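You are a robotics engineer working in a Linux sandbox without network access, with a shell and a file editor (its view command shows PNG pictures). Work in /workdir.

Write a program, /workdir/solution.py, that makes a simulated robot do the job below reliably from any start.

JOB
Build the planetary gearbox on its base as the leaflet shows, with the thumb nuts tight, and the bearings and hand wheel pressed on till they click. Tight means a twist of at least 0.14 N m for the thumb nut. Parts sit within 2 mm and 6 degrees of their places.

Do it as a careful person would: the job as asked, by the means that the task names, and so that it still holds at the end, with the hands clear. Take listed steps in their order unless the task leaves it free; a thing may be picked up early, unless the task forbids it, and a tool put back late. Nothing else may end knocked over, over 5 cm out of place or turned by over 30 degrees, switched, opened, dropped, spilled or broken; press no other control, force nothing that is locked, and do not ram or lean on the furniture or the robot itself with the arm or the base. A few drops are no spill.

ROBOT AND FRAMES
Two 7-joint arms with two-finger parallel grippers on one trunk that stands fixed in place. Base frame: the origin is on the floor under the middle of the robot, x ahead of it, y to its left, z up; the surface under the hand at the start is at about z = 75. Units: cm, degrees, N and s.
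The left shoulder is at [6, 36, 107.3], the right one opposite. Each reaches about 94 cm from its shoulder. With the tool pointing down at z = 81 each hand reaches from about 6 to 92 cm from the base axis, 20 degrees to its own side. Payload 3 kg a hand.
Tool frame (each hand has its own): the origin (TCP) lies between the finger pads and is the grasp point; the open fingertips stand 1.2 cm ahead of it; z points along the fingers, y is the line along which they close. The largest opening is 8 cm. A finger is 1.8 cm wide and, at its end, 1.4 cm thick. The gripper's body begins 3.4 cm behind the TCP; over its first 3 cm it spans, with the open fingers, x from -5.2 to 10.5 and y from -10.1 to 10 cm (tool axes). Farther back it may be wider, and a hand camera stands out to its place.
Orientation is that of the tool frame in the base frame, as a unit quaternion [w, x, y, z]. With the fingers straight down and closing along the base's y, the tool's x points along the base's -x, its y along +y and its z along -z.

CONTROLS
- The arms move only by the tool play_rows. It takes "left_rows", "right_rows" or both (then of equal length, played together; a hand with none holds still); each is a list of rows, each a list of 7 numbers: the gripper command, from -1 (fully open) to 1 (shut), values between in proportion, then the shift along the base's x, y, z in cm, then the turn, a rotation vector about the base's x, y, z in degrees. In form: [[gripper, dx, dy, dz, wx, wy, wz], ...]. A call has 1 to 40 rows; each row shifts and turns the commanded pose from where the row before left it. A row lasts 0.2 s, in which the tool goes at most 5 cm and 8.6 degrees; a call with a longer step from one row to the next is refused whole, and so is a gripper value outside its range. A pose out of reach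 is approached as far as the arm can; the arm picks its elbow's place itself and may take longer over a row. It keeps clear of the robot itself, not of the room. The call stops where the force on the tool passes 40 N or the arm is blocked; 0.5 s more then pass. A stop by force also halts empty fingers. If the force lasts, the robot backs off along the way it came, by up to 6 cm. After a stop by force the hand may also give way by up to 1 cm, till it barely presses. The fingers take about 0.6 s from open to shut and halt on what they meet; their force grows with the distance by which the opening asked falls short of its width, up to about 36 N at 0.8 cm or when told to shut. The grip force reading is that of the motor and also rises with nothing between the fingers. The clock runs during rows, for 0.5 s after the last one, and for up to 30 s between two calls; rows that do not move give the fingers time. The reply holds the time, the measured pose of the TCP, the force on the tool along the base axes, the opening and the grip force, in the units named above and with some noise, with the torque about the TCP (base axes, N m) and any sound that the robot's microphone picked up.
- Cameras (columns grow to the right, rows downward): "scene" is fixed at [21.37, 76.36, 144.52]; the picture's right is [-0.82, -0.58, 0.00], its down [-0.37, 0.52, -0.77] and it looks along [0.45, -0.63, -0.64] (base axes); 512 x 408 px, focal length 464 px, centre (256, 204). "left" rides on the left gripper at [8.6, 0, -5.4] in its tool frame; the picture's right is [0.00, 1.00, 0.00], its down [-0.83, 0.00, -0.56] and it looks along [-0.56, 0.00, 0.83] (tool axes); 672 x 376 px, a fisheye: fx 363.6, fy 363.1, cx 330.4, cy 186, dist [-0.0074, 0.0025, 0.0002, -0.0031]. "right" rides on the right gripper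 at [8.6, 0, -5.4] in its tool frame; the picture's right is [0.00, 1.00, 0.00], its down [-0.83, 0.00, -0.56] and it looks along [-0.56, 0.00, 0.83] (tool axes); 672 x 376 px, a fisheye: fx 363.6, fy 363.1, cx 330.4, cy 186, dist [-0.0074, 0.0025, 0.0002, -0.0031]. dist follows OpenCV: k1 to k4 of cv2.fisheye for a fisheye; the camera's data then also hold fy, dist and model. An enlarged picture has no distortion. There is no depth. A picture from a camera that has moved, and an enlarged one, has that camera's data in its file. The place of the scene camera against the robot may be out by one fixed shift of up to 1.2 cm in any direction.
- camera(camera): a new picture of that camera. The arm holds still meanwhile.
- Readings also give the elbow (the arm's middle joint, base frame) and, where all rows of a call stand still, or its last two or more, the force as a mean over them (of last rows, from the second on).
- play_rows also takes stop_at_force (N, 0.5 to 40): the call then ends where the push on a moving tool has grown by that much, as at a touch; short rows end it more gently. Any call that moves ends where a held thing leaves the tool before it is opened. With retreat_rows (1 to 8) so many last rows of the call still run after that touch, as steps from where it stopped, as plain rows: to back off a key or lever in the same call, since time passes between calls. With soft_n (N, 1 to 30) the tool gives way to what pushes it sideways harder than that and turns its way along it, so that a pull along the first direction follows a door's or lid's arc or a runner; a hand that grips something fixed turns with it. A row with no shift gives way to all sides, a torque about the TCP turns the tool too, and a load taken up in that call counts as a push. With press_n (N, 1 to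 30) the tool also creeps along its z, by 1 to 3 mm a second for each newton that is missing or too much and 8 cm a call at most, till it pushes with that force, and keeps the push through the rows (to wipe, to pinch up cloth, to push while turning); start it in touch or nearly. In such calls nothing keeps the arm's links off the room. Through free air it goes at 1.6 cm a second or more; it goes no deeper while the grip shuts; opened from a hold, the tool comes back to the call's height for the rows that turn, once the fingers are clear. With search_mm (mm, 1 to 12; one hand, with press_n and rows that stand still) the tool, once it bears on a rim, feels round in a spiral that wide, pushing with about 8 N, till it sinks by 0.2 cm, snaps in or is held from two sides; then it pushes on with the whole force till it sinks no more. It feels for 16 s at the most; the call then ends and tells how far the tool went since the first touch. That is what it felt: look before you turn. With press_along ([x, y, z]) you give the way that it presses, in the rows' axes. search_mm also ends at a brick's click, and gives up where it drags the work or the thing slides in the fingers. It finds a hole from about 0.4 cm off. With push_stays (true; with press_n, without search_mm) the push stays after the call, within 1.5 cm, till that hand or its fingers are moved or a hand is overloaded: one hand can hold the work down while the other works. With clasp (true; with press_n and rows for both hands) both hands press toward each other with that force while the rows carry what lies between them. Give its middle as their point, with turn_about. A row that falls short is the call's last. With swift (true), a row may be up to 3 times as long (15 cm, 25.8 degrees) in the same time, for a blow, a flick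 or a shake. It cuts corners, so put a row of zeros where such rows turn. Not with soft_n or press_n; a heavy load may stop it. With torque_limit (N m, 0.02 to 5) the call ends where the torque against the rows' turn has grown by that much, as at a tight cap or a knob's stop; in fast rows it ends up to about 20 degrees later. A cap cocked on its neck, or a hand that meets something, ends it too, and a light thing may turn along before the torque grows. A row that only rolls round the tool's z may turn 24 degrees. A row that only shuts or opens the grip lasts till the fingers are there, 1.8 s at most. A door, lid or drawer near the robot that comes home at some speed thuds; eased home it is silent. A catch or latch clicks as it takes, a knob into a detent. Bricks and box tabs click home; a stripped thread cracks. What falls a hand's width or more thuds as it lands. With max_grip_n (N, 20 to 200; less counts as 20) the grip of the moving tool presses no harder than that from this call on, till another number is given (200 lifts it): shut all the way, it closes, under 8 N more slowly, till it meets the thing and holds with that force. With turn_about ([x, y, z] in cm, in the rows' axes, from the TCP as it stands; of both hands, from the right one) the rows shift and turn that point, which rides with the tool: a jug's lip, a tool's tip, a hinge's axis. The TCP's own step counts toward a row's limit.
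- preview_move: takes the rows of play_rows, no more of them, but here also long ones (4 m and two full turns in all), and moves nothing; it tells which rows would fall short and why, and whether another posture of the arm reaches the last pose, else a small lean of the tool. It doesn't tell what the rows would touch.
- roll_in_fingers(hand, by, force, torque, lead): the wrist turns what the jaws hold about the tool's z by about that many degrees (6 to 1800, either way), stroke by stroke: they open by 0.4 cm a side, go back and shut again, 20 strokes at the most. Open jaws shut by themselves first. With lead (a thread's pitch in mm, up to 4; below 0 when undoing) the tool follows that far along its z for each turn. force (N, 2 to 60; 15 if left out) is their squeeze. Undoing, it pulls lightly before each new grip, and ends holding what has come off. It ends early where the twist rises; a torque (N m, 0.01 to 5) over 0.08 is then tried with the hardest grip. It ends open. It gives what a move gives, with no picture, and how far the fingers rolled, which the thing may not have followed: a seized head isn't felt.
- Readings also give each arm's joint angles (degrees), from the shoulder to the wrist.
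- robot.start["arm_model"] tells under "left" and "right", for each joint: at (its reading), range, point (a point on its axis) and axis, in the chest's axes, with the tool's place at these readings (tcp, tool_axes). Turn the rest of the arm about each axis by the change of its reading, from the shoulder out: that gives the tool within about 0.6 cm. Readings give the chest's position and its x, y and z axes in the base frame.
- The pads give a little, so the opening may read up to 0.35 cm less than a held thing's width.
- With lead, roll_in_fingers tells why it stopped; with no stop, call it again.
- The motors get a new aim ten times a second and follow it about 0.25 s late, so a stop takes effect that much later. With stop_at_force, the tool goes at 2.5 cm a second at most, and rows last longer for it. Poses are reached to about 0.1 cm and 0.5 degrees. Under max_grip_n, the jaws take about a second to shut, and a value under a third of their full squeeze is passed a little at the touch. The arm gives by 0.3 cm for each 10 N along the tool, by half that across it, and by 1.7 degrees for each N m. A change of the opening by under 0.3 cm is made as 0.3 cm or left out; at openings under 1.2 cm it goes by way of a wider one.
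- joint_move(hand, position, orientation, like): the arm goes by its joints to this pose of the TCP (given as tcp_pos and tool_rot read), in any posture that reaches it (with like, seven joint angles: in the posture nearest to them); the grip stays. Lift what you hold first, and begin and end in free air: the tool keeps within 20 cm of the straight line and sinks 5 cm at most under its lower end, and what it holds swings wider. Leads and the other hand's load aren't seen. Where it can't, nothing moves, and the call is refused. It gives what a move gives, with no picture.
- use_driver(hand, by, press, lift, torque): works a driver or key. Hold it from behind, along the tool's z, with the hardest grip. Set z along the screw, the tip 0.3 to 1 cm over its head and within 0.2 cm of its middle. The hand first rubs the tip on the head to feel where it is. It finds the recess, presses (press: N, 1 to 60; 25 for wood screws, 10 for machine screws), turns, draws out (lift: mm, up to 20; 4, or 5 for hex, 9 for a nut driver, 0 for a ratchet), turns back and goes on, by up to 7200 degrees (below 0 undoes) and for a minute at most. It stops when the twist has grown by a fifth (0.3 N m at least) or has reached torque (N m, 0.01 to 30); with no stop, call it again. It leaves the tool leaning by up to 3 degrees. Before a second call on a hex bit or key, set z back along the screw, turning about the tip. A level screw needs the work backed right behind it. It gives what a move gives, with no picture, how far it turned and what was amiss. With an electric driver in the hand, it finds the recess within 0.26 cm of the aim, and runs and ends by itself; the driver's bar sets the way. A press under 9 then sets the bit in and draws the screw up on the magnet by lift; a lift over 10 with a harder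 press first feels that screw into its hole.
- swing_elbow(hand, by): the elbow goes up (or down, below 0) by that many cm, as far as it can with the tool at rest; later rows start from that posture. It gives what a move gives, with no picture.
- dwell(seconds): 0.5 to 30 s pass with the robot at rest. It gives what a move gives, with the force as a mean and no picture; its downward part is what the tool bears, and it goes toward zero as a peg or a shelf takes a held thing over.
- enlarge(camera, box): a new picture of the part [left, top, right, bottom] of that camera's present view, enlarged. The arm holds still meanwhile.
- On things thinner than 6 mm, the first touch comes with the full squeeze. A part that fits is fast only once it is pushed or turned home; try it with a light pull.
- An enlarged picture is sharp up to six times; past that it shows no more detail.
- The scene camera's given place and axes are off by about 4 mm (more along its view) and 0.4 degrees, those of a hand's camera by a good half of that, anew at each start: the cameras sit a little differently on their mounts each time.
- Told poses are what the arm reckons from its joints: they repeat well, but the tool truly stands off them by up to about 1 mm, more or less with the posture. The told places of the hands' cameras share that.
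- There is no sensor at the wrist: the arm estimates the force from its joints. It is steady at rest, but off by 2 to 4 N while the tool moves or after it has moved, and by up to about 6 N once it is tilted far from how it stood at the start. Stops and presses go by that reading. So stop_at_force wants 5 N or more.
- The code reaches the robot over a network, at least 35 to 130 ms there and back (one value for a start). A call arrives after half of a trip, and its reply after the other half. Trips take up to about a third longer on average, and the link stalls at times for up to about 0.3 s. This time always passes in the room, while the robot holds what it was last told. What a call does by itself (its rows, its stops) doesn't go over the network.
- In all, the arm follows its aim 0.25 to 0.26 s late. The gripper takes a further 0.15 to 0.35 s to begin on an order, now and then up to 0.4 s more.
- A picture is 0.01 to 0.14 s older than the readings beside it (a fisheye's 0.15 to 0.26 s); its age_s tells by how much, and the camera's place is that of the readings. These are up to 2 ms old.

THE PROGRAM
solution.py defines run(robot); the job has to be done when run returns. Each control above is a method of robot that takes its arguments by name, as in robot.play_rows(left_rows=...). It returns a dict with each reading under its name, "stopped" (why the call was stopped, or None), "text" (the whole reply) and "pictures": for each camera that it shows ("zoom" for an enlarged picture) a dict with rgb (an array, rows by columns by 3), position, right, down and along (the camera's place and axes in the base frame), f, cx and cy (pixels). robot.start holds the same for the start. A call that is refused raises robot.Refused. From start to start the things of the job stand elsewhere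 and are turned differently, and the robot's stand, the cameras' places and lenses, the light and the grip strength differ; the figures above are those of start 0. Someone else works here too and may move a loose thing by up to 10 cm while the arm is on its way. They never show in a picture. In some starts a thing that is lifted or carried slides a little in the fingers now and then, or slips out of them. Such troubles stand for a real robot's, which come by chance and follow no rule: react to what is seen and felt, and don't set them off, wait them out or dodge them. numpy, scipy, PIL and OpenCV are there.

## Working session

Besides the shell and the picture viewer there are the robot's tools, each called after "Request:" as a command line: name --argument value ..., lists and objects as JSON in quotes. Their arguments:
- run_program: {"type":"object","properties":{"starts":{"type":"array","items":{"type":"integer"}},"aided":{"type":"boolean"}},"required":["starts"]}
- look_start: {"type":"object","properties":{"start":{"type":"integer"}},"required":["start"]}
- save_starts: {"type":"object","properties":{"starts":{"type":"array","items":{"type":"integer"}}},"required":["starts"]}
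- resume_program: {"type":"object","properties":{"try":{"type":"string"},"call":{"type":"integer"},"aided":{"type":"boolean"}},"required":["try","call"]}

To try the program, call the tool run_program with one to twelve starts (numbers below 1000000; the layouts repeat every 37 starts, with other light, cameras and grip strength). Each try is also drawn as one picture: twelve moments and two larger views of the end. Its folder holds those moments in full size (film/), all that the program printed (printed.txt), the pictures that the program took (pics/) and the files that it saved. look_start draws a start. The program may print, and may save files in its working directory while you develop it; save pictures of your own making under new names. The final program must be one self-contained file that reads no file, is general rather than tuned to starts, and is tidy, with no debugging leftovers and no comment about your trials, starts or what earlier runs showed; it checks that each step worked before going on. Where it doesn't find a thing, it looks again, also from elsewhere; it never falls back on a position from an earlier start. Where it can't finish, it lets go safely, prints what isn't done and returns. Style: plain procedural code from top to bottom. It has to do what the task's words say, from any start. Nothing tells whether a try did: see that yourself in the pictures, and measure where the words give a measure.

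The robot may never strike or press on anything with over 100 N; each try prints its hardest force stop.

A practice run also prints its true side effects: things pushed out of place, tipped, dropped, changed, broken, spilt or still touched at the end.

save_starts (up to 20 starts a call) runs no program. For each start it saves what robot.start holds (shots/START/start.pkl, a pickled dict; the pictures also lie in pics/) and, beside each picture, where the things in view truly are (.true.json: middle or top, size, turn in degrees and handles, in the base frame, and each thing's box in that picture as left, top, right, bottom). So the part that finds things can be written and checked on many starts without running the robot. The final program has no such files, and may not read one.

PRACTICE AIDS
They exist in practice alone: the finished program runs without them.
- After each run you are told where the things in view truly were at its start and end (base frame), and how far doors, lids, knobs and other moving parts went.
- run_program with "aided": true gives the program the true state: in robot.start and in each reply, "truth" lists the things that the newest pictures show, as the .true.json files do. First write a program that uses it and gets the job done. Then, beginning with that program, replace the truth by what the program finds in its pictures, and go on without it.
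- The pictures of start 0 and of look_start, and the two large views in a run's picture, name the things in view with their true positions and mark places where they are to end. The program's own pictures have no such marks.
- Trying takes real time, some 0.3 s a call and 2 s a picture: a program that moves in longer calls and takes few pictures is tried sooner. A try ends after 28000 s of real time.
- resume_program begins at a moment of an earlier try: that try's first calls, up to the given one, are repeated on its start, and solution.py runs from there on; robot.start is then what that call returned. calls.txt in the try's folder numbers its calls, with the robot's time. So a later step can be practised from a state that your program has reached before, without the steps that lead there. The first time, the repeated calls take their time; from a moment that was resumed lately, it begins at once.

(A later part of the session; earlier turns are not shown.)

Request:
run_program --starts '[1,2,3,5,7,8,11,12]'

```text
start 1: the program ran to its end; ended at 2005 s after 1267 calls; force stops 0; side effects: none; picture: runs/023_start1/film.png
truly, at the start (base frame, cm): gearbox base middle [73.6, 3.7, 79.4], turned -94.0 degrees; output carrier middle [75.5, 21.1, 76.9], turned -87.0 degrees; upper carrier middle [75.8, -11.0, 76.4], turned -90.0 degrees; planet gear middle [65.4, 26.6, 76.0], turned -87.0 degrees; planet gear middle [65.6, 22.1, 76.0], turned -70.0 degrees; planet gear middle [65.9, 17.6, 76.0], turned -53.0 degrees; ring gear middle [74.8, 31.6, 76.0], turned -87.0 degrees; planet gear middle [66.0, -8.0, 76.0], turned -90.0 degrees; planet gear middle [69.4, -13.1, 76.0], turned 166.0 degrees; planet gear middle [66.0, -17.0,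 76.0], turned -56.0 degrees; ring gear middle [75.7, -21.5, 76.0], turned -90.0 degrees; sun gear middle [65.2, 31.1, 76.5], turned -87.0 degrees; input gear middle [83.3, -26.1, 77.1], turned -136.0 degrees; spacer ring middle [74.3, 42.1, 76.0], turned -87.0 degrees; gearbox cover middle [75.7, -32.0, 75.9], turned -90.0 degrees; large bearing middle [65.0, 35.6, 75.8], turned -87.0 degrees
truly, at the end (base frame, cm): gearbox base middle [73.6, 5.3, 79.4], turned -135.0 degrees; output carrier middle [73.6, 5.3, 78.0], turned -132.0 degrees; upper carrier middle [73.6, 5.2, 80.6], turned -159.0 degrees; planet gear middle [72.1, 4.7, 78.9], turned -51.0 degrees; planet gear middle [74.8, 4.1, 78.9], turned -90.0 degrees; planet gear middle [73.9, 6.8, 78.9], turned -90.0 degrees; ring gear middle [74.0, 4.8, 79.0], turned -135.0 degrees; planet gear middle [74.2, 3.7, 81.2], turned -38.0 degrees; planet gear middle [72.0, 5.5, 81.2], turned -115.0 degrees; planet gear middle [74.6, 6.5, 81.2], turned -76.0 degrees; ring gear middle [74.0, 4.8, 81.3], turned -135.0 degrees; sun gear middle [73.6, 5.2, 79.4], turned -155.0 degrees; input gear middle [73.5, 5.3, 82.7], turned 138.0 degrees; spacer ring middle [74.1, 4.8, 80.1], turned -135.0 degrees; gearbox cover middle [74.0, 4.8, 82.4], turned -135.0 degrees; large bearing middle [73.6, 5.3, 76.9], turned 160.0 degrees
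69  75.  ] yaw -0.0 tilt [-0. -0.] s 0.93 [-0.04  0.01  0.  ] -0 dbg_1212
  located hand wheel [ 66.46 -41.74  75.01] yaw -0.0 tilt [-0.  0.] s 0.88 [ 0.   -0.05  0.01] -0 dbg_1217
  held hand wheel [ 66.49 -41.67  78.  ] yaw -0.0 tilt [0. 0.] s 0.95 moved [ 0.03  0.07 -0.02] [ 0.  0. -0.] w 2.83 dbg_1223 
  grip turn=0 offset=0.07 height=0.91 lean=8.05 cost=0.13 take_yaw=-50.0 put_yaw=15.09 rooms=[0.47, 0.46]
  base base [73.61  5.23 75.07] yaw -44.5 tilt [ 0. -0.] s 0.79 [ 0.08  0.02 -0.02] dbg_1227 
  held hand wheel [73.56  5.31 86.34] yaw 99.8 tilt [-0.5 -0.2] s 0.70 moved [-0.12 -0.07  0.  ] [-0.1 -0.1  0. ] w 2.83 dbg_1228 
  base base [73.57  5.16 75.16] yaw -45.0 tilt [ 0. -0.] s 0.82 [-0.04 -0.06  0.09] dbg_1232 
  held hand wheel [73.6   5.33 85.43] yaw 65.2 tilt [-0.3  0.2] s 0.96 moved [0.07 0.05 0.01] [ 0.1  0.1 -0. ] w 2.83 dbg_1233 
  approach [0.007 0.019 1.256] F [-1.9 -1.5  1.4]
  inserted [-0.023  0.03  -0.054] F [-1.3 -0.1  2.6]
=== call 1240 STEP 19 hand wheel t 1962.4 real 3742 cpu 471
  base base [73.56  5.22 75.1 ] yaw -44.9 tilt [ 0. -0.] s 0.93 [-0.01  0.05 -0.06] dbg_1245 
  SEAT hand wheel r 0.005 a -132.9 h 8.636 yaw -0.3 tilt 0.5 s 0.86 high 0.14
    [1250] play: p [73.65  5.21 86.66] err [ 0.01 -0.01 -0.62] F [-0.4, 1.2, 2.5] M [-0.12, 0.01, 0.03] w 0.0 t 1980.6
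    [1251] play: p [73.67  5.2  86.64] err [ 0.03 -0.02 -0.64] F [-2.5, 1.3, 7.4] M [-0.14, 0.06, 0.04] w 0.0 t 1982.0
    [1252] play: p [73.66  5.19 86.63] err [ 0.02 -0.03 -0.65] F [-1.9, 2.1, 10.2] M [-0.14, 0.08, 0.04] w 0.0 t 1983.4
    [1253] play: p [73.65  5.21 86.62] err [ 0.01 -0.01 -0.66] F [-2.1, 1.6, 12.5] M [-0.17, 0.08, 0.02] w 0.0 t 1984.8
    [1254] play: p [73.66  5.21 86.61] err [ 0.02 -0.01 -0.67] F [-3.2, 1.8, 15.4] M [-0.16, 0.1, 0.02] w 0.0 t 1986.1
    [1255] play: p [73.65  5.2  86.6 ] err [ 0.01 -0.02 -0.68] F [-4.4, 2.4, 19.0] M [-0.14, 0.14, 0.0] w 0.0 t 1987.5
    [1256] play: p [73.65  5.22 86.59] err [ 0.01  0.   -0.69] F [-4.3, 1.5, 21.6] M [-0.16, 0.15, 0.03] w 0.0 t 1988.9
    [1257] play: p [73.63  5.22 86.58] err [-0.01  0.   -0.7 ] F [-3.0, 1.8, 24.2] M [-0.15, 0.08, 0.03] w 0.0 t 1990.2
    [1258] >> None | heard: snap
    [1258] play: p [73.62  5.21 86.49] err [-0.02 -0.01 -0.79] F [-3.5, 2.4, 25.1] M [-0.15, 0.19, -0.02] w 0.0 t 1991.6
  base base [73.55  5.22 75.09] yaw -45.0 tilt [ 0. -0.] s 0.86 [-0.01  0.01 -0.01] dbg_1264 
  SEAT hand wheel r 0.007 a -128.0 h 8.548 yaw -0.3 tilt 0.3 s 0.83 high 0.05
The gearbox is built.

start 2: the program ran to its end; ended at 1811 s after 1162 calls; force stops 0; side effects: none; picture: runs/023_start2/film.png
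truly, at the start (base frame, cm): gearbox base middle [77.8, 3.4, 79.4], turned 96.0 degrees; output carrier middle [74.5, 19.5, 76.9], turned -87.0 degrees; upper carrier middle [77.7, -12.1, 76.4], turned 47.0 degrees; planet gear middle [64.5, 25.0, 76.0], turned -87.0 degrees; planet gear middle [64.7, 20.6, 76.0], turned -70.0 degrees; planet gear middle [64.9, 16.1, 76.0], turned -53.0 degrees; ring gear middle [73.9, 30.0, 76.0], turned -87.0 degrees; planet gear middle [66.0, -8.0, 76.0], turned -90.0 degrees; planet gear middle [68.6, -12.7, 76.0], turned -100.0 degrees; planet gear middle [66.0, -17.0, 76.0], turned -56.0 degrees; ring gear middle [75.7, -21.5, 76.0], turned -90.0 degrees; sun gear middle [64.3, 29.5, 76.5], turned -87.0 degrees; input gear middle [66.0, -21.5, 77.5], turned -90.0 degrees; spacer ring middle [73.4, 40.5, 76.0], turned -87.0 degrees; gearbox cover middle [75.7, -32.0, 75.9], turned -90.0 degrees; large bearing middle [64.0, 34.1, 75.8], turned -87.0 degrees
truly, at the end (base frame, cm): gearbox base middle [73.3, 2.8, 79.4], turned 66.0 degrees; output carrier middle [73.3, 2.8, 78.0], turned -53.0 degrees; upper carrier middle [73.3, 2.8, 80.6], turned 58.0 degrees; planet gear middle [73.5, 1.2, 78.9], turned -163.0 degrees; planet gear middle [74.6, 3.7, 78.9], turned -8.0 degrees; planet gear middle [71.8, 3.4, 78.9], turned -6.0 degrees; ring gear middle [73.8, 3.2, 79.0], turned -54.0 degrees; planet gear middle [71.9, 3.6, 81.2], turned -69.0 degrees; planet gear middle [73.2, 1.1, 81.2], turned -106.0 degrees; planet gear middle [74.7, 3.5, 81.2], turned 13.0 degrees; ring gear middle [73.4, 2.1, 81.3], turned -174.0 degrees; sun gear middle [73.2, 2.8, 79.4], turned -121.0 degrees; input gear middle [73.3, 2.7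, 82.7], turned -117.0 degrees; spacer ring middle [73.4, 2.1, 80.1], turned -174.0 degrees; gearbox cover middle [73.8, 3.1, 82.4], turned -54.0 degrees; large bearing middle [73.3, 2.8, 76.9], turned -72.0 degrees
 height=0.9 lean=7 cost=0.13 take_yaw=-0.0 put_yaw=-23.86 rooms=[0.94, 0.45]
  located hand wheel [ 84.12 -29.62  75.  ] yaw -0.0 tilt [-0.  0.] s 0.95 [ 0.07 -0.01  0.  ] -0 dbg_1102
  located hand wheel [ 84.2  -29.64  75.01] yaw -0.0 tilt [-0. -0.] s 0.80 [ 0.09 -0.02  0.01] -0 dbg_1107
  held hand wheel [ 84.15 -29.64  78.02] yaw 0.0 tilt [ 0.1 -0.1] s 0.97 moved [ 0.07 -0.01 -0.04] [-0.1  0.1  0. ] w 2.83 dbg_1113 
  grip turn=0 offset=0.07 height=0.91 lean=8.05 cost=0.13 take_yaw=-0.0 put_yaw=-23.86 rooms=[1.16, 0.45]
  base base [73.38  2.73 75.  ] yaw 155.6 tilt [ 0. -0.] s 0.82 [ 0.18 -0.07  0.04] dbg_1117 
  held hand wheel [73.2   2.87 86.26] yaw 11.1 tilt [ 0.7 -0.6] s 0.93 moved [ 0.02 -0.03 -0.03] [-0.   0.1  0. ] w 2.83 dbg_1118 
  base base [73.37  2.74 75.06] yaw 156.0 tilt [ 0. -0.] s 0.98 [-0.01  0.01  0.06] dbg_1122 
  held hand wheel [73.45  2.85 85.35] yaw -24.0 tilt [ 0.6 -0.1] s 0.94 moved [-0.02  0.05  0.03] [-0.  -0.3  0. ] w 2.83 dbg_1123 
  approach [-0.043 -0.025  1.27 ] F [ 0.9  0.  -0.8]
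  inserted [-0.017 -0.01   0.029] F [ 0.7  1.4 -0.1]
=== call 1136 STEP 19 hand wheel t 1768.9 real 3375 cpu 260
  base base [73.16  2.81 75.02] yaw 156.0 tilt [ 0. -0.] s 0.84 [-0.21  0.06 -0.04] dbg_1141 BASEMOVED
  SEAT hand wheel r 0.018 a 12.7 h 8.653 yaw -0.3 tilt 0.2 s 0.87 high 0.15
    [1146] play: p [73.19  2.8  86.6 ] err [ 0.03 -0.05 -0.54] F [1.7, -0.6, 4.8] M [0.13, 0.24, 0.09] w 0.0 t 1787.4
    [1147] play: p [73.23  2.77 86.58] err [ 0.07 -0.08 -0.56] F [1.3, -0.6, 9.8] M [0.15, 0.19, 0.09] w 0.0 t 1788.8
    [1148] play: p [73.24  2.76 86.56] err [ 0.08 -0.09 -0.58] F [0.6, -0.2, 12.7] M [0.16, 0.21, 0.11] w 0.0 t 1790.2
    [1149] play: p [73.22  2.77 86.54] err [ 0.06 -0.08 -0.6 ] F [-0.2, 0.3, 15.9] M [0.17, 0.23, 0.1] w 0.0 t 1791.5
    [1150] play: p [73.23  2.77 86.53] err [ 0.07 -0.08 -0.61] F [-1.6, 1.1, 19.1] M [0.19, 0.3, 0.11] w 0.0 t 1792.9
    [1151] play: p [73.24  2.77 86.52] err [ 0.08 -0.08 -0.62] F [-3.1, 1.8, 22.3] M [0.21, 0.33, 0.11] w 0.0 t 1794.3
    [1152] play: p [73.22  2.78 86.51] err [ 0.06 -0.07 -0.63] F [-0.6, 0.6, 24.7] M [0.15, 0.23, 0.1] w 0.0 t 1795.7
    [1153] >> None | heard: snap
    [1153] play: p [73.23  2.81 86.45] err [ 0.07 -0.04 -0.69] F [-1.9, 1.4, 26.7] M [0.16, 0.26, 0.13] w 0.0 t 1797.1
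  base base [73.21  2.81 75.  ] yaw 156.0 tilt [ 0. -0.] s 0.89 [ 0.05  0.01 -0.03] dbg_1159 
  SEAT hand wheel r 0.030 a -145.5 h 8.549 yaw -0.3 tilt 0.4 s 0.89 high 0.05
The gearbox is built.

start 3: the program ran to its end; ended at 1931 s after 1208 calls; force stops 0; side effects: none; picture: runs/023_start3/film.png
truly, at the start (base frame, cm): gearbox base middle [72.3, 11.5, 79.4], turned 171.0 degrees; output carrier middle [69.9, 26.3, 76.9], turned -93.0 degrees; upper carrier middle [69.6, -5.2, 76.4], turned 148.0 degrees; planet gear middle [60.4, 32.8, 76.0], turned -93.0 degrees; planet gear middle [60.2, 28.3, 76.0], turned -76.0 degrees; planet gear middle [59.9, 23.8, 76.0], turned -59.0 degrees; ring gear middle [70.3, 36.8, 76.0], turned -93.0 degrees; planet gear middle [61.0, -3.0, 76.0], turned -90.0 degrees; planet gear middle [61.0, -7.5, 76.0], turned -73.0 degrees; planet gear middle [62.9, -15.7, 76.0], turned -96.0 degrees; ring gear middle [70.7, -16.5, 76.0], turned -90.0 degrees; sun gear middle [60.7, 37.3, 76.5], turned -93.0 degrees; input gear middle [61.5, -19.2, 77.5], turned 83.0 degrees; spacer ring middle [70.9, 47.2, 76.0], turned -93.0 degrees; gearbox cover middle [72.7, -27.6, 75.9], turned -89.0 degrees; large bearing middle [61.0, 41.8, 75.8], turned -93.0 degrees
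truly, at the end (base frame, cm): gearbox base middle [72.0, 9.4, 79.4], turned 157.0 degrees; output carrier middle [72.0, 9.4, 78.0], turned -80.0 degrees; upper carrier middle [72.0, 9.4, 80.6], turned 117.0 degrees; planet gear middle [73.6, 9.6, 78.9], turned -76.0 degrees; planet gear middle [70.9, 10.6, 78.9], turned -115.0 degrees; planet gear middle [71.4, 7.8, 78.9], turned -75.0 degrees; ring gear middle [71.7, 8.8, 79.0], turned 158.0 degrees; planet gear middle [70.5, 8.6, 81.2], turned -111.0 degrees; planet gear middle [73.3, 8.5, 81.2], turned -30.0 degrees; planet gear middle [72.1, 11.0, 81.2], turned -70.0 degrees; ring gear middle [72.6, 9.5, 81.3], turned -83.0 degrees; sun gear middle [71.9, 9.4, 79.4], turned -149.0 degrees; input gear middle [72.0, 9.4, 82.7], turned 43.0 degrees; spacer ring middle [72.6, 9.5, 80.1], turned -83.0 degrees; gearbox cover middle [72.6, 9.5, 82.4], turned -83.0 degrees; large bearing middle [72.0, 9.4, 76.9], turned 174.0 degrees
 height=0.94 lean=10 cost=0.17 take_yaw=-50.0 put_yaw=67.78 rooms=[0.48, 0.43]
  located hand wheel [ 60.93 -30.04  75.4 ] yaw -0.0 tilt [-0. -0.] s 0.91 [ 0.11 -0.06 -0.  ] -0 dbg_1151
  located hand wheel [ 60.98 -30.1   75.41] yaw -0.0 tilt [-0. -0.] s 0.87 [ 0.05 -0.06  0.01] 0 dbg_1156
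  held hand wheel [ 60.9  -30.09  78.45] yaw 0.0 tilt [-0. -0.] s 0.93 moved [ 0.05 -0.05 -0.05] [-0. -0.  0.] w 2.84 dbg_1162 
  grip turn=0 offset=0.03 height=0.96 lean=11.5 cost=0.18 take_yaw=-50.0 put_yaw=67.78 rooms=[0.46, 0.44]
  base base [71.89  9.45 74.99] yaw -112.3 tilt [0. 0.] s 0.95 [-0.14  0.12  0.04] dbg_1166 
  held hand wheel [71.63  9.49 86.32] yaw 152.7 tilt [-0.2  0.6] s 0.89 moved [-0.1   0.12 -0.  ] [-0.   0.4  0. ] w 2.84 dbg_1167 
  base base [71.89  9.45 75.02] yaw -112.3 tilt [0. 0.] s 0.93 [-0.   -0.01  0.03] dbg_1171 
  held hand wheel [71.94  9.41 85.4 ] yaw 117.7 tilt [0.3 0.5] s 0.91 moved [ 0.04  0.03 -0.03] [ 0.  -0.1 -0. ] w 2.84 dbg_1172 
  approach [-0.008  0.018  1.224] F [-1.7  2.4  0. ]
  inserted [ 0.012 -0.004  0.021] F [1.1 2.  0.6]
=== call 1182 STEP 19 hand wheel t 1888.4 real 3504 cpu 311
  base base [72.03  9.32 74.99] yaw -112.3 tilt [0. 0.] s 0.83 [ 0.15 -0.13 -0.03] dbg_1187 
  SEAT hand wheel r 0.003 a 11.6 h 8.662 yaw -0.1 tilt 0.7 s 0.85 high 0.16
    [1192] play: p [72.1   9.29 86.64] err [ 0.02 -0.03 -0.53] F [-3.4, -0.3, 5.1] M [0.08, -0.37, -0.06] w 0.0 t 1907.2
    [1193] play: p [72.08  9.29 86.62] err [ 0.   -0.03 -0.55] F [-3.0, -0.3, 10.6] M [0.09, -0.38, -0.06] w 0.0 t 1908.6
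    [1194] play: p [72.09  9.29 86.6 ] err [ 0.01 -0.03 -0.57] F [-4.1, 0.2, 14.2] M [0.1, -0.33, -0.06] w 0.0 t 1910.0
    [1195] play: p [72.1   9.3  86.59] err [ 0.02 -0.02 -0.58] F [-5.5, 0.8, 17.8] M [0.12, -0.29, -0.05] w 0.0 t 1911.4
    [1196] play: p [72.1   9.32 86.6 ] err [ 0.02  0.   -0.57] F [-6.9, 1.4, 21.3] M [0.14, -0.24, -0.06] w 0.0 t 1912.8
    [1197] play: p [72.08  9.33 86.59] err [ 0.    0.01 -0.58] F [-5.1, 0.8, 23.6] M [0.14, -0.29, -0.05] w 0.0 t 1914.2
    [1198] play: p [72.08  9.33 86.59] err [ 0.    0.01 -0.58] F [-5.6, 1.1, 25.3] M [0.14, -0.28, -0.05] w 0.0 t 1915.7
    [1199] >> None | heard: snap
    [1199] play: p [72.04  9.32 86.48] err [-0.04  0.   -0.69] F [-4.9, 2.0, 27.4] M [0.21, -0.27, -0.05] w 0.0 t 1917.1
  base base [72.02  9.3  74.97] yaw -112.2 tilt [0. 0.] s 0.87 [-0.01 -0.02 -0.02] dbg_1205 
  SEAT hand wheel r 0.018 a -126.4 h 8.585 yaw -0.1 tilt 0.6 s 0.87 high 0.09
The gearbox is built.

start 5: the program ran to its end; ended at 2082 s after 1352 calls; force stops 0; side effects: none; picture: runs/023_start5/film.png
truly, at the start (base frame, cm): gearbox base middle [75.6, 4.5, 79.4], turned 84.0 degrees; output carrier middle [77.4, 19.9, 76.9], turned -89.0 degrees; upper carrier middle [75.8, -11.0, 76.4], turned -90.0 degrees; planet gear middle [67.5, 25.7, 76.0], turned -89.0 degrees; planet gear middle [67.6, 21.2, 76.0], turned -72.0 degrees; planet gear middle [67.7, 16.7, 76.0], turned -55.0 degrees; ring gear middle [77.2, 30.4, 76.0], turned -89.0 degrees; planet gear middle [66.0, -8.0, 76.0], turned -90.0 degrees; planet gear middle [67.2, -16.3, 76.0], turned 100.0 degrees; planet gear middle [77.5, -39.3, 75.6], turned -175.0 degrees; ring gear middle [76.9, -19.6, 76.0], turned 176.0 degrees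; sun gear middle [67.5, 30.2, 76.5], turned -89.0 degrees; input gear middle [66.0, -21.5, 77.5], turned -90.0 degrees; spacer ring middle [77.1, 40.9, 76.0], turned -89.0 degrees; gearbox cover middle [75.7, -32.0, 75.9], turned -90.0 degrees; large bearing middle [67.5, 34.8, 75.8], turned -89.0 degrees
truly, at the end (base frame, cm): gearbox base middle [79.8, 8.8, 79.4], turned 29.0 degrees; output carrier middle [79.8, 8.8, 78.0], turned -86.0 degrees; upper carrier middle [79.8, 8.7, 80.6], turned 140.0 degrees; planet gear middle [79.1, 7.3, 78.9], turned 150.0 degrees; planet gear middle [81.4, 8.9, 78.9], turned -49.0 degrees; planet gear middle [78.9, 10.1, 78.9], turned -52.0 degrees; ring gear middle [80.5, 8.8, 79.0], turned -91.0 degrees; planet gear middle [78.8, 7.5, 81.2], turned -142.0 degrees; planet gear middle [81.4, 8.5, 81.2], turned 136.0 degrees; planet gear middle [79.3, 10.3, 81.2], turned 16.0 degrees; ring gear middle [79.5, 8.2, 81.3], turned 149.0 degrees; sun gear middle [79.8, 8.8, 79.4], turned 138.0 degrees; input gear middle [79.8, 8.8, 82.7], turned -156.0 degrees; spacer ring middle [79.5, 8.2, 80.1], turned 149.0 degrees; gearbox cover middle [80.5, 8.8, 82.4], turned -91.0 degrees; large bearing middle [79.8, 8.8, 76.9], turned 170.0 degrees
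-240 to -168 G 16: p [78.1   5.89 84.87] err [-0.02  0.02 -0.03] F [-0.3, -0.7, 1.0] M [0.22, 0.26, -0.07] w 2.08 t 1902.1
      Mz 0.15
      Mz 0.11
      Mz -0.02
      Mz 0.12
      Mz 0.13
  twist 0.10
    [1241] spun -240 to -168 G 16: p [78.14  5.94 84.91] err [0.02 0.07 0.01] F [1.4, 2.2, -0.4] M [-0.02, 0.24, -0.07] w 2.08 t 1919.2
      Mz 0.06
      Mz 0.12
      Mz -0.05
      Mz 0.13
      Mz 0.16
  twist 0.08
    [1253] spun -240 to -168 G 16: p [78.12  5.91 84.9 ] err [0.   0.04 0.  ] F [0.8, -0.6, 0.9] M [0.22, 0.35, -0.01] w 2.08 t 1936.0
      Mz 0.09
      Mz 0.15
      Mz 0.18
      Mz 0.13
      Mz 0.15
  twist 0.14
    [1265] spun -240 to -168 G 15: p [78.11  5.9  84.95] err [-0.01  0.03  0.05] F [-1.2, 0.8, -1.3] M [0.25, 0.18, -0.13] w 2.08 t 1952.8
      Mz 0.12
      Mz 0.04
      Mz 0.11
      Mz 0.14
      Mz 0.15
  twist 0.11
Setback: the thumb nut did not get tight
=== call 1275 BACKOFF t 1964.9 real 4017 cpu 270
=== call 1278 STEP 16 thumb nut t 1969.0 real 4020 cpu 270
  base base [79.68  8.94 74.99] yaw 122.6 tilt [ 0.1 -0. ] s 0.72 [ 0.32 -0.31 -0.03] dbg_1282 BASEMOVED
      inp r 0.082 a 31.4 h 5.734 yaw 1.8 t 0.6 s 0.84
  SEAT thumb nut r 3.602 a 120.0 h 7.863 yaw -0.4 tilt 0.7 s 0.79 high -0.01
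    [1289] spun -240 to -168 G 16: p [78.02  5.82 84.93] err [-0.01  0.07  0.07] F [-1.1, -0.7, 0.7] M [0.42, 0.31, -0.05] w 2.08 t 1993.2
      Mz 0.17
      Mz 0.01
      Mz 0.05
      Mz 0.04
      Mz 0.07
  twist 0.07
    [1301] spun -240 to -168 G 16: p [77.98  5.78 84.92] err [-0.05  0.03  0.06] F [-0.6, -0.7, 1.4] M [0.25, 0.23, 0.05] w 2.08 t 2010.1
      Mz 0.18
      Mz 0.2
      Mz 0.03
      Mz 0.06
      Mz 0.1
  twist 0.11
    [1313] spun -240 to -168 G 15: p [77.98  5.79 84.93] err [-0.05  0.04  0.07] F [1.4, -1.6, 0.8] M [0.31, 0.29, 0.04] w 2.04 t 2026.7
      Mz 0.19
      Mz 0.24
      Mz 0.08
      Mz 0.16
      Mz 0.19
  twist 0.17
    [1325] spun -240 to -168 G 15: p [77.96  5.77 84.95] err [-0.07  0.02  0.09] F [-4.6, -0.9, 0.9] M [0.42, 0.19, -0.06] w 2.04 t 2044.0
      Mz 0.12
      Mz 0.21
      Mz 0.15
      Mz 0.17
      Mz 0.21
  twist 0.17
    [1337] spun -240 to -168 G 16: p [77.92  5.72 84.97] err [-0.11 -0.03  0.11] F [-4.2, 0.5, -0.3] M [0.2, 0.31, 0.05] w 2.04 t 2060.9
      Mz 0.04
      Mz 0.19
      Mz 0.15
      Mz 0.15
      Mz 0.1
  twist 0.13
Setback: the thumb nut did not get tight
=== call 1347 BACKOFF t 2073.2 real 4286 cpu 274
Not fitted: thumb nut, thumb nut, thumb nut, hand wheel

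start 7: the program ran to its end; ended at 1732 s after 1129 calls; force stops 0; side effects: none; picture: runs/023_start7/film.png
truly, at the start (base frame, cm): gearbox base middle [75.5, 15.3, 79.4], turned -102.0 degrees; output carrier middle [72.9, 33.8, 76.9], turned -90.0 degrees; upper carrier middle [70.8, -1.0, 76.4], turned -90.0 degrees; planet gear middle [63.1, 39.7, 76.0], turned -90.0 degrees; planet gear middle [63.1, 35.2, 76.0], turned -73.0 degrees; planet gear middle [63.2, 30.7, 76.0], turned -56.0 degrees; ring gear middle [72.7, 44.3, 76.0], turned -90.0 degrees; planet gear middle [61.0, 2.0, 76.0], turned -90.0 degrees; planet gear middle [61.0, -2.5, 76.0], turned -73.0 degrees; planet gear middle [61.0, -7.0, 76.0], turned -56.0 degrees; ring gear middle [70.7, -11.5, 76.0], turned -90.0 degrees; sun gear middle [63.1, 44.2, 76.5], turned -90.0 degrees; input gear middle [65.5, -2.7, 77.5], turned -57.0 degrees; spacer ring middle [72.6, 54.8, 76.0], turned -90.0 degrees; gearbox cover middle [70.7, -22.0, 75.9], turned -90.0 degrees; large bearing middle [63.0, 48.8, 75.8], turned -90.0 degrees
truly, at the end (base frame, cm): gearbox base middle [71.9, 20.5, 79.4], turned 139.0 degrees; output carrier middle [71.9, 20.5, 78.0], turned 23.0 degrees; upper carrier middle [71.8, 20.6, 80.6], turned 131.0 degrees; planet gear middle [71.2, 22.0, 78.9], turned -143.0 degrees; planet gear middle [73.5, 20.4, 78.9], turned 98.0 degrees; planet gear middle [70.9, 19.2, 78.9], turned 101.0 degrees; ring gear middle [71.4, 20.0, 79.0], turned 139.0 degrees; planet gear middle [70.5, 19.5, 81.2], turned -153.0 degrees; planet gear middle [73.3, 20.0, 81.2], turned 164.0 degrees; planet gear middle [71.5, 22.1, 81.2], turned -117.0 degrees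; ring gear middle [71.4, 20.0, 81.3], turned 139.0 degrees; sun gear middle [71.8, 20.6, 79.4], turned 128.0 degrees; input gear middle [71.8, 20.5, 82.7], turned -163.0 degrees; spacer ring middle [71.5, 20.0, 80.1], turned 139.0 degrees; gearbox cover middle [71.4, 20.1, 82.4], turned 139.0 degrees; large bearing middle [71.9, 20.5, 76.9], turned 39.0 degrees
256
stock True front 54.75 ['tray [ 66.75 -11.5   75.  ] yaw 0.0 tilt [0. 0.] s 0.00', 'tray [69. 44. 75.] yaw 0.0 tilt [0. 0.] s 0.00'] base [72.51 18.36 74.96] yaw -119.7 tilt [-0.  0.] s 0.93
    han 61.8,-30.1,75.0 0.90; thu 63.1,57.7,75.4 0.90; thu 78.4,-15.9,75.0 0.49
=== call 1053 STEP 16 thumb nut t 1583.2 real 3065 cpu 290
=== call 1053 STEP 16 thumb nut t 1583.2 real 3065 cpu 290
  base base [72.48 18.27 75.01] yaw -119.9 tilt [-0.  0.] s 0.74 [-0.03 -0.09  0.05] dbg_1058 
      inp r 0.069 a -133.0 h 5.630 yaw 4.0 t 0.2 s 0.94
  SEAT thumb nut r 3.604 a 119.9 h 7.855 yaw -0.2 tilt 0.4 s 0.74 high -0.01
    [1065] spun -240 to -159 G 17: p [76.17 18.1  84.9 ] err [ 0.09 -0.17  0.02] F [2.2, -3.9, -0.2] M [0.04, 0.02, -0.23] w 2.02 t 1635.5
      Mz -0.21
      Mz -0.11
    [1070] >> stopped in row 1 (left hand): the held thing left the tool; the commanded pose is now the measured one | 
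    [1070] play: p [76.23 18.26 84.99] err [ 0.15 -0.01  0.11] F [-0.4, 1.9, -1.3] M [-0.12, -0.23, -0.22] w 0.0 t 1640.3
Setback: the left hand met something as it turned
=== call 1072 BACKOFF t 1642.7 real 3146 cpu 291
=== call 1075 STEP 16 thumb nut t 1646.7 real 3149 cpu 291
  base base [70.76 18.69 75.02] yaw -128.8 tilt [-0.  0.] s 0.70 [-1.71  0.42  0.  ] dbg_1079 BASEMOVED
      inp r 0.076 a -125.4 h 5.629 yaw 3.3 t 0.2 s 0.90
  SEAT thumb nut r 3.599 a 120.0 h 7.857 yaw -0.2 tilt 0.3 s 0.79 high -0.01
    [1086] spun -240 to -160 G 19: p [74.3  18.08 84.92] err [-0.02 -0.05  0.03] F [-1.6, 0.6, 1.7] M [0.09, -0.2, -0.16] w 2.07 t 1671.1
      Mz -0.05
      Mz -0.11
      Mz -0.07
      Mz 0.11
      Mz 0.07
  twist -0.01
    [1098] spun -240 to -160 G 19: p [74.28 18.04 84.94] err [-0.04 -0.09  0.05] F [0.4, -0.5, 0.7] M [-0.03, -0.03, -0.11] w 2.07 t 1687.0
      Mz -0.12
      Mz 0.05
      Mz 0.03
      Mz 0.12
      Mz -0.09
  twist -0.00
    [1110] spun -240 to -160 G 20: p [74.37 17.99 84.93] err [ 0.05 -0.14  0.04] F [-0.1, -2.9, 0.0] M [0.11, -0.07, -0.24] w 2.07 t 1703.1
      Mz 0.04
      Mz 0.04
      Mz -0.03
      Mz 0.03
      Mz 0.16
  twist 0.05
    [1122] >> stopped in row 11 (left hand): the held thing left the tool; the commanded pose is now the measured one | 
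    [1122] play: p [74.22 18.01 84.97] err [-0.1  -0.12  0.08] F [-2.6, 1.1, -1.4] M [0.02, -0.08, -0.01] w 1.79 t 1719.4
Setback: the left hand met something as it turned
=== call 1124 BACKOFF t 1722.0 real 3352 cpu 295
Not fitted: thumb nut, thumb nut, thumb nut, hand wheel

start 8: the program ran to its end; ended at 1472 s after 823 calls; force stops 0; side effects: none; picture: runs/023_start8/film.png
truly, at the start (base frame, cm): gearbox base middle [79.5, 5.9, 79.4], turned -87.0 degrees; output carrier middle [76.4, 24.0, 76.9], turned -90.0 degrees; upper carrier middle [71.4, -10.5, 76.4], turned -84.0 degrees; planet gear middle [66.6, 30.0, 76.0], turned -90.0 degrees; planet gear middle [66.6, 25.5, 76.0], turned -73.0 degrees; planet gear middle [66.6, 21.0, 76.0], turned -56.0 degrees; ring gear middle [76.3, 34.5, 76.0], turned -90.0 degrees; planet gear middle [66.0, -8.0, 76.0], turned -90.0 degrees; planet gear middle [83.3, -33.1, 75.6], turned -40.0 degrees; planet gear middle [66.0, -17.0, 76.0], turned -56.0 degrees; ring gear middle [77.3, -19.6, 76.0], turned 9.0 degrees; sun gear middle [66.7, 34.5, 76.5], turned -90.0 degrees; input gear middle [66.0, -21.5, 77.5], turned -90.0 degrees; spacer ring middle [76.4, 45.0, 76.0], turned -90.0 degrees; gearbox cover middle [75.7, -32.0, 75.9], turned -90.0 degrees; large bearing middle [66.7, 39.0, 75.8], turned -90.0 degrees
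truly, at the end (base frame, cm): gearbox base middle [76.0, 8.3, 79.4], turned -79.0 degrees; output carrier middle [76.1, 8.2, 78.0], turned -70.0 degrees; upper carrier middle [76.2, 8.2, 80.7], turned -71.0 degrees; planet gear middle [75.8, 6.6, 78.9], turned 149.0 degrees; planet gear middle [77.6, 8.8, 78.9], turned -45.0 degrees; planet gear middle [74.8, 9.3, 78.9], turned -51.0 degrees; ring gear middle [76.7, 8.4, 79.0], turned -79.0 degrees; planet gear middle [77.7, 8.8, 81.2], turned -5.0 degrees; planet gear middle [75.9, 6.7, 81.2], turned 35.0 degrees; planet gear middle [75.0, 9.3, 81.2], turned -48.0 degrees; ring gear middle [77.3, -19.6, 76.0], turned 9.0 degrees; sun gear middle [76.1, 8.2, 79.4], turned -71.0 degrees; input gear middle [66.0, -21.5, 77.5], turned -90.0 degrees; spacer ring middle [76.7, 8.4, 80.1], turned -79.0 degrees; gearbox cover middle [75.7, -32.0, 75.9], turned -90.0 degrees; large bearing middle [76.0, 8.3, 76.9], turned -179.0 degrees
.9,75.4 0.93; han 66.0,-34.9,75.4 0.87; rin 77.4,-20.2,75.4 0.87; thu 66.9,48.0,75.4 0.82; bea 66.9,-27.9,75.4 0.75; thu 66.7,43.4,75.4 0.74; thu 73.0,-40.1,75.0 0.74; inp 66.0,-21.4,75.4 0.64; pla 98.7,44.8,75.0 0.23
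=== call 745 STEP 11 planet t 1248.0 real 2050 cpu 394
Setback: no planet is to be had
=== call 745 BACKOFF t 1248.0 real 2069 cpu 413
=== call 747 STEP 11 planet t 1280.1 real 2090 cpu 413
stock False front 57.5 ['tray [ 71.75 -21.5   75.  ] yaw 0.0 tilt [0. 0.] s 0.00', 'tray [72.75 34.5  75.  ] yaw 0.0 tilt [0. 0.] s 0.00'] base [76.04  8.13 74.98] yaw 11.1 tilt [-0.  0.] s 0.73
    cov 75.0,-31.9,75.4 0.93; han 66.0,-34.9,75.4 0.86; rin 77.4,-20.3,75.4 0.85; bea 66.9,-27.9,75.4 0.75; thu 66.8,43.5,75.4 0.70; thu 73.1,-40.1,75.0 0.69; thu 66.8,48.0,75.4 0.68; inp 66.0,-21.4,75.4 0.65
stock True front 57.5 ['tray [ 71.75 -21.5   75.  ] yaw 0.0 tilt [0. 0.] s 0.00', 'tray [72.75 34.25 75.  ] yaw 0.0 tilt [0. 0.] s 0.00'] base [76.04  8.13 74.98] yaw 11.1 tilt [-0.  0.] s 0.73
    cov 75.0,-31.9,75.4 0.93; rin 77.4,-20.2,75.4 0.88; han 66.0,-34.9,75.4 0.86; thu 66.7,43.4,75.4 0.86; thu 66.9,48.0,75.4 0.81; bea 66.9,-27.9,75.4 0.75; thu 73.1,-40.1,75.0 0.69; inp 66.0,-21.4,75.4 0.65; pla 98.7,44.8,75.0 0.25
=== call 782 STEP 11 planet t 1343.0 real 2205 cpu 470
Setback: no planet is to be had
=== call 782 BACKOFF t 1343.0 real 2225 cpu 489
=== call 784 STEP 11 planet t 1375.2 real 2246 cpu 489
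stock False front 57.5 ['tray [ 71.75 -21.5   75.  ] yaw 0.0 tilt [0. 0.] s 0.00', 'tray [72.75 34.5  75.  ] yaw 0.0 tilt [0. 0.] s 0.00'] base [76.04  8.13 74.98] yaw 11.1 tilt [-0.  0.] s 0.73
    cov 75.0,-31.9,75.4 0.93; han 66.0,-34.9,75.4 0.87; rin 77.4,-20.3,75.4 0.84; bea 66.9,-27.9,75.4 0.75; thu 66.7,43.5,75.4 0.69; thu 73.1,-40.0,75.0 0.68; thu 66.8,48.0,75.4 0.66; inp 66.0,-21.4,75.4 0.61
stock True front 57.5 ['tray [ 71.75 -21.5   75.  ] yaw 0.0 tilt [0. 0.] s 0.00', 'tray [72.75 34.25 75.  ] yaw 0.0 tilt [0. 0.] s 0.00'] base [76.04  8.13 74.98] yaw 11.1 tilt [-0.  0.] s 0.73
    cov 75.0,-31.9,75.4 0.93; rin 77.4,-20.2,75.4 0.88; thu 66.7,43.4,75.4 0.87; han 66.0,-34.9,75.4 0.87; thu 66.9,48.0,75.4 0.82; bea 66.9,-27.9,75.4 0.75; thu 73.1,-40.1,75.0 0.69; inp 66.0,-21.4,75.4 0.61; pla 98.6,44.7,75.0 0.22
=== call 819 STEP 11 planet t 1437.0 real 2348 cpu 537
Setback: no planet is to be had
=== call 819 BACKOFF t 1437.0 real 2371 cpu 559
Not fitted: planet, ring gear, input gear, cover, bearing, thumb nut, thumb nut, thumb nut, hand wheel

start 11: the program ran to its end; ended at 1924 s after 1209 calls; force stops 0; side effects: none; picture: runs/023_start11/film.png
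truly, at the start (base frame, cm): gearbox base middle [75.8, 13.9, 79.4], turned 11.0 degrees; output carrier middle [69.7, 33.2, 76.9], turned -94.0 degrees; upper carrier middle [71.0, -2.1, 76.4], turned -90.0 degrees; planet gear middle [60.3, 39.8, 76.0], turned -94.0 degrees; planet gear middle [60.0, 35.3, 76.0], turned -77.0 degrees; planet gear middle [59.7, 30.8, 76.0], turned -60.0 degrees; ring gear middle [70.2, 43.7, 76.0], turned -94.0 degrees; planet gear middle [61.2, 0.8, 76.0], turned -90.0 degrees; planet gear middle [61.2, -3.7, 76.0], turned -73.0 degrees; planet gear middle [62.9, -8.9, 76.0], turned 86.0 degrees; ring gear middle [71.2, -11.5, 76.0], turned 20.0 degrees; sun gear middle [60.6, 44.3, 76.5], turned -94.0 degrees; input gear middle [61.2, -12.7, 77.5], turned -90.0 degrees; spacer ring middle [70.9, 54.2, 76.0], turned -94.0 degrees; gearbox cover middle [72.4, -23.2, 75.9], turned -150.0 degrees; large bearing middle [60.9, 48.8, 75.8], turned -94.0 degrees
truly, at the end (base frame, cm): gearbox base middle [75.6, 13.2, 79.4], turned -15.0 degrees; output carrier middle [75.7, 13.2, 78.0], turned -129.0 degrees; upper carrier middle [75.7, 13.2, 80.6], turned -142.0 degrees; planet gear middle [74.2, 12.6, 78.9], turned -57.0 degrees; planet gear middle [75.9, 14.8, 78.9], turned -178.0 degrees; planet gear middle [76.9, 12.2, 78.9], turned -56.0 degrees; ring gear middle [76.1, 12.7, 79.0], turned -135.0 degrees; planet gear middle [76.7, 11.9, 81.2], turned -73.0 degrees; planet gear middle [76.3, 14.7, 81.2], turned -110.0 degrees; planet gear middle [74.1, 13.0, 81.2], turned 168.0 degrees; ring gear middle [75.0, 13.0, 81.3], turned 105.0 degrees; sun gear middle [75.7, 13.2, 79.4], turned -141.0 degrees; input gear middle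 [75.7, 13.1, 82.7], turned -72.0 degrees; spacer ring middle [76.1, 12.7, 80.1], turned -135.0 degrees; gearbox cover middle [76.1, 12.7, 82.4], turned -135.0 degrees; large bearing middle [75.6, 13.2, 76.9], turned -120.0 degrees
18
  twist 0.24
  base base [75.64 13.24 74.95] yaw 75.2 tilt [0.1 0. ] s 0.90 [ 0.01  0.01 -0.  ] dbg_1157 
  SEAT thumb nut r 3.598 a 0.1 h 7.867 yaw -0.4 tilt 0.6 s 0.76 high -0.00
=== call 1157 STEP 19 hand wheel t 1840.5 real 3401 cpu 265
pick left hand wheel [ 61.18 -26.23  75.4 ] yaw -0.0 tilt [-0. -0.] s 0.92 -> [75.6 13.2 83.6] turn=0 offset=-0.18 height=0.97 lean=-12 cost=0.2 take_yaw=-220.0 put_yaw=-34.82 rooms=[0.47, 0.46]
  located hand wheel [ 61.31 -26.12  75.4 ] yaw -0.0 tilt [ 0. -0.] s 0.81 [ 0.13  0.11 -0.  ] -0 dbg_1160
  located hand wheel [ 61.33 -26.14  75.39] yaw -0.0 tilt [ 0. -0.] s 0.79 [ 0.02 -0.01 -0.01] -0 dbg_1165
  held hand wheel [ 61.4  -26.01  78.3 ] yaw -0.0 tilt [0.2 0.1] s 0.80 moved [-0.04 -0.09  0.04] [-0.2 -0.  -0. ] w 2.83 dbg_1171 
  grip turn=0 offset=-0.18 height=0.97 lean=-12 cost=0.2 take_yaw=-220.0 put_yaw=-34.82 rooms=[0.46, 0.46]
  base base [75.64 13.24 74.95] yaw 75.1 tilt [0.1 0. ] s 0.94 [-0.01 -0.    0.01] dbg_1175 
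  held hand wheel [75.55 13.39 86.24] yaw -174.5 tilt [ 0.1 -0.2] s 0.94 moved [ 0.03  0.13 -0.  ] [-0.1 -0.2 -0. ] w 2.83 dbg_1176 
  base base [75.62 13.24 74.96] yaw 75.1 tilt [0.1 0. ] s 0.91 [-0.01  0.01  0.01] dbg_1180 
  held hand wheel [75.59 13.26 85.31] yaw -175.0 tilt [-0.4 -0.6] s 0.94 moved [0.01 0.01 0.01] [-0.1  0.  -0. ] w 2.83 dbg_1181 
  approach [ 0.006 -0.002  1.274] F [-1.7  0.4  0.8]
  inserted [ 0.028  0.005 -0.025] F [-0.5 -0.4  1.4]
=== call 1188 STEP 19 hand wheel t 1891.0 real 3468 cpu 269
  base base [75.62 13.24 74.96] yaw 75.2 tilt [0.1 0. ] s 0.98 [-0.   -0.01  0.  ] dbg_1192 
  SEAT hand wheel r 0.012 a -8.7 h 8.686 yaw 0.4 tilt 0.3 s 0.86 high 0.19
    [1197] play: p [75.71 13.23 86.65] err [ 0.06 -0.02 -0.4 ] F [-1.5, 0.8, 5.3] M [-0.25, 0.02, -0.06] w 0.0 t 1904.9
    [1198] play: p [75.73 13.21 86.61] err [ 0.08 -0.04 -0.44] F [-3.9, 1.0, 12.7] M [-0.19, 0.15, 0.04] w 0.0 t 1906.4
    [1199] play: p [75.72 13.21 86.61] err [ 0.07 -0.04 -0.44] F [-3.3, 1.8, 13.9] M [-0.15, 0.12, 0.05] w 0.0 t 1907.8
    [1200] play: p [75.72 13.21 86.6 ] err [ 0.07 -0.04 -0.45] F [-4.5, 2.5, 17.2] M [-0.16, 0.15, 0.01] w 0.0 t 1909.3
    [1201] >> None | heard: snap
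    [1201] play: p [75.7  13.2  86.51] err [ 0.05 -0.05 -0.54] F [-3.8, 1.4, 19.0] M [-0.17, 0.18, 0.02] w 0.0 t 1910.7
  base base [75.61 13.23 74.95] yaw 75.1 tilt [0.1 0. ] s 0.91 [-0.01 -0.01 -0.01] dbg_1207 
  SEAT hand wheel r 0.016 a -108.5 h 8.594 yaw 0.4 tilt 0.6 s 0.87 high 0.09
The gearbox is built.

start 12: the program ran to its end; ended at 1662 s after 1124 calls; force stops 0; side effects: none; picture: runs/023_start12/film.png
truly, at the start (base frame, cm): gearbox base middle [73.6, 10.3, 79.4], turned 111.0 degrees; output carrier middle [74.0, 25.9, 76.9], turned -93.0 degrees; upper carrier middle [75.2, -7.9, 76.4], turned 69.0 degrees; planet gear middle [64.5, 32.4, 76.0], turned -93.0 degrees; planet gear middle [64.3, 27.9, 76.0], turned -76.0 degrees; planet gear middle [64.1, 23.4, 76.0], turned -59.0 degrees; ring gear middle [74.4, 36.4, 76.0], turned -93.0 degrees; planet gear middle [66.0, -3.0, 76.0], turned -90.0 degrees; planet gear middle [66.1, -6.2, 76.0], turned -99.0 degrees; planet gear middle [82.8, -19.5, 75.6], turned 152.0 degrees; ring gear middle [75.7, -16.5, 76.0], turned -90.0 degrees; sun gear middle [64.7, 36.9, 76.5], turned -93.0 degrees; input gear middle [66.0, -16.5, 77.5], turned -90.0 degrees; spacer ring middle [74.9, 46.9, 76.0], turned -93.0 degrees; gearbox cover middle [76.8, -26.3, 75.9], turned 93.0 degrees; large bearing middle [64.9, 41.4, 75.8], turned -93.0 degrees
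truly, at the end (base frame, cm): gearbox base middle [71.8, 10.8, 79.4], turned 87.0 degrees; output carrier middle [71.8, 10.8, 78.0], turned -34.0 degrees; upper carrier middle [71.9, 10.8, 80.6], turned 65.0 degrees; planet gear middle [72.5, 9.4, 78.9], turned -139.0 degrees; planet gear middle [72.7, 12.2, 78.9], turned -173.0 degrees; planet gear middle [70.2, 11.0, 78.9], turned 22.0 degrees; ring gear middle [72.1, 10.3, 79.0], turned -153.0 degrees; planet gear middle [70.4, 11.5, 81.2], turned -59.0 degrees; planet gear middle [72.0, 9.2, 81.2], turned -141.0 degrees; planet gear middle [73.2, 11.8, 81.2], turned 63.0 degrees; ring gear middle [72.1, 10.3, 81.3], turned -153.0 degrees; sun gear middle [71.9, 10.8, 79.4], turned -113.0 degrees; input gear middle [71.8, 10.8, 82.7], turned -71.0 degrees; spacer ring middle [72.1, 10.3, 80.1], turned -153.0 degrees; gearbox cover middle [71.1, 10.9, 82.4], turned 87.0 degrees; large bearing middle [71.8, 10.8, 76.9], turned -126.0 degrees
AT thumb nut r 3.593 a -0.0 h 7.838 yaw -0.3 tilt 0.9 s 0.88 high -0.03
=== call 1068 STEP 19 hand wheel t 1580.0 real 3026 cpu 216
pick right hand wheel [ 73.67 -36.51  75.  ] yaw 0.0 tilt [-0.  0.] s 0.87 -> [71.8 10.8 83.7] turn=0 offset=0.23 height=0.9 lean=7 cost=0.13 take_yaw=-60.0 put_yaw=-2.89 rooms=[0.49, 0.44]
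  located hand wheel [ 73.62 -36.51  75.  ] yaw 0.0 tilt [-0.  0.] s 0.91 [-0.04 -0.   -0.  ] 0 dbg_1073
  located hand wheel [ 73.67 -36.53  75.02] yaw 0.0 tilt [-0.  0.] s 0.91 [ 0.05 -0.02  0.02] 0 dbg_1078
  held hand wheel [ 73.62 -36.44  78.02] yaw 0.0 tilt [-0.   0.1] s 0.97 moved [ 0.03 -0.03 -0.06] [ 0.  -0.1 -0. ] w 2.84 dbg_1084 
  grip turn=0 offset=0.07 height=0.91 lean=8.05 cost=0.13 take_yaw=-60.0 put_yaw=-2.89 rooms=[0.53, 0.45]
  base base [71.67 10.9  75.04] yaw 177.4 tilt [0.1 0. ] s 0.88 [-0.12  0.07  0.06] dbg_1088 
  held hand wheel [71.79 11.02 86.14] yaw 92.3 tilt [-0.2 -0.1] s 0.69 moved [-0.08  0.08  0.04] [ 0.1 -0.3 -0. ] w 2.84 dbg_1089 
  base base [71.74 10.88 74.93] yaw 177.1 tilt [0.1 0. ] s 0.85 [ 0.07 -0.03 -0.11] dbg_1093 
  held hand wheel [71.59 10.93 85.4 ] yaw 57.8 tilt [0.5 0.3] s 0.95 moved [ 0.13 -0.01 -0.04] [-0.2  0.6  0. ] w 2.84 dbg_1094 
  approach [ 0.007 -0.002  1.237] F [-0.2  0.6  0. ]
  inserted [0.015 0.011 0.087] F [ 0.1 -1.   1.2]
=== call 1101 STEP 19 hand wheel t 1626.1 real 3089 cpu 219
  base base [71.79 10.83 74.98] yaw 177.1 tilt [0.1 0. ] s 0.91 [ 0.05 -0.05  0.05] dbg_1106 
  SEAT hand wheel r 0.052 a -126.2 h 8.722 yaw -0.3 tilt 0.6 s 0.84 high 0.22
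    [1111] play: p [71.78 10.78 86.64] err [ 0.04 -0.03 -0.57] F [-1.9, 1.9, 2.7] M [-0.19, -0.03, 0.04] w 0.0 t 1643.6
    [1112] play: p [71.79 10.77 86.62] err [ 0.05 -0.04 -0.59] F [-4.8, 3.3, 9.0] M [-0.13, 0.06, 0.04] w 0.0 t 1644.9
    [1113] play: p [71.78 10.78 86.6 ] err [ 0.04 -0.03 -0.61] F [-5.1, 2.5, 12.3] M [-0.15, 0.08, 0.05] w 0.0 t 1646.3
    [1114] play: p [71.79 10.78 86.59] err [ 0.05 -0.03 -0.62] F [-6.5, 2.9, 15.8] M [-0.13, 0.12, 0.05] w 0.0 t 1647.6
    [1115] play: p [71.77 10.76 86.58] err [ 0.03 -0.05 -0.63] F [-5.7, 3.6, 18.9] M [-0.11, 0.09, 0.06] w 0.0 t 1649.0
    [1116] >> None | heard: snap
    [1116] play: p [71.73 10.8  86.47] err [-0.01 -0.01 -0.74] F [-4.5, 2.0, 20.0] M [-0.19, 0.04, 0.21] w 0.0 t 1650.3
  base base [71.8  10.8  74.98] yaw 177.1 tilt [0.1 0. ] s 0.94 [ 0.01 -0.03 -0.  ] dbg_1122 
  SEAT hand wheel r 0.049 a -116.1 h 8.596 yaw -0.3 tilt 0.8 s 0.87 high 0.10
The gearbox is built.
```

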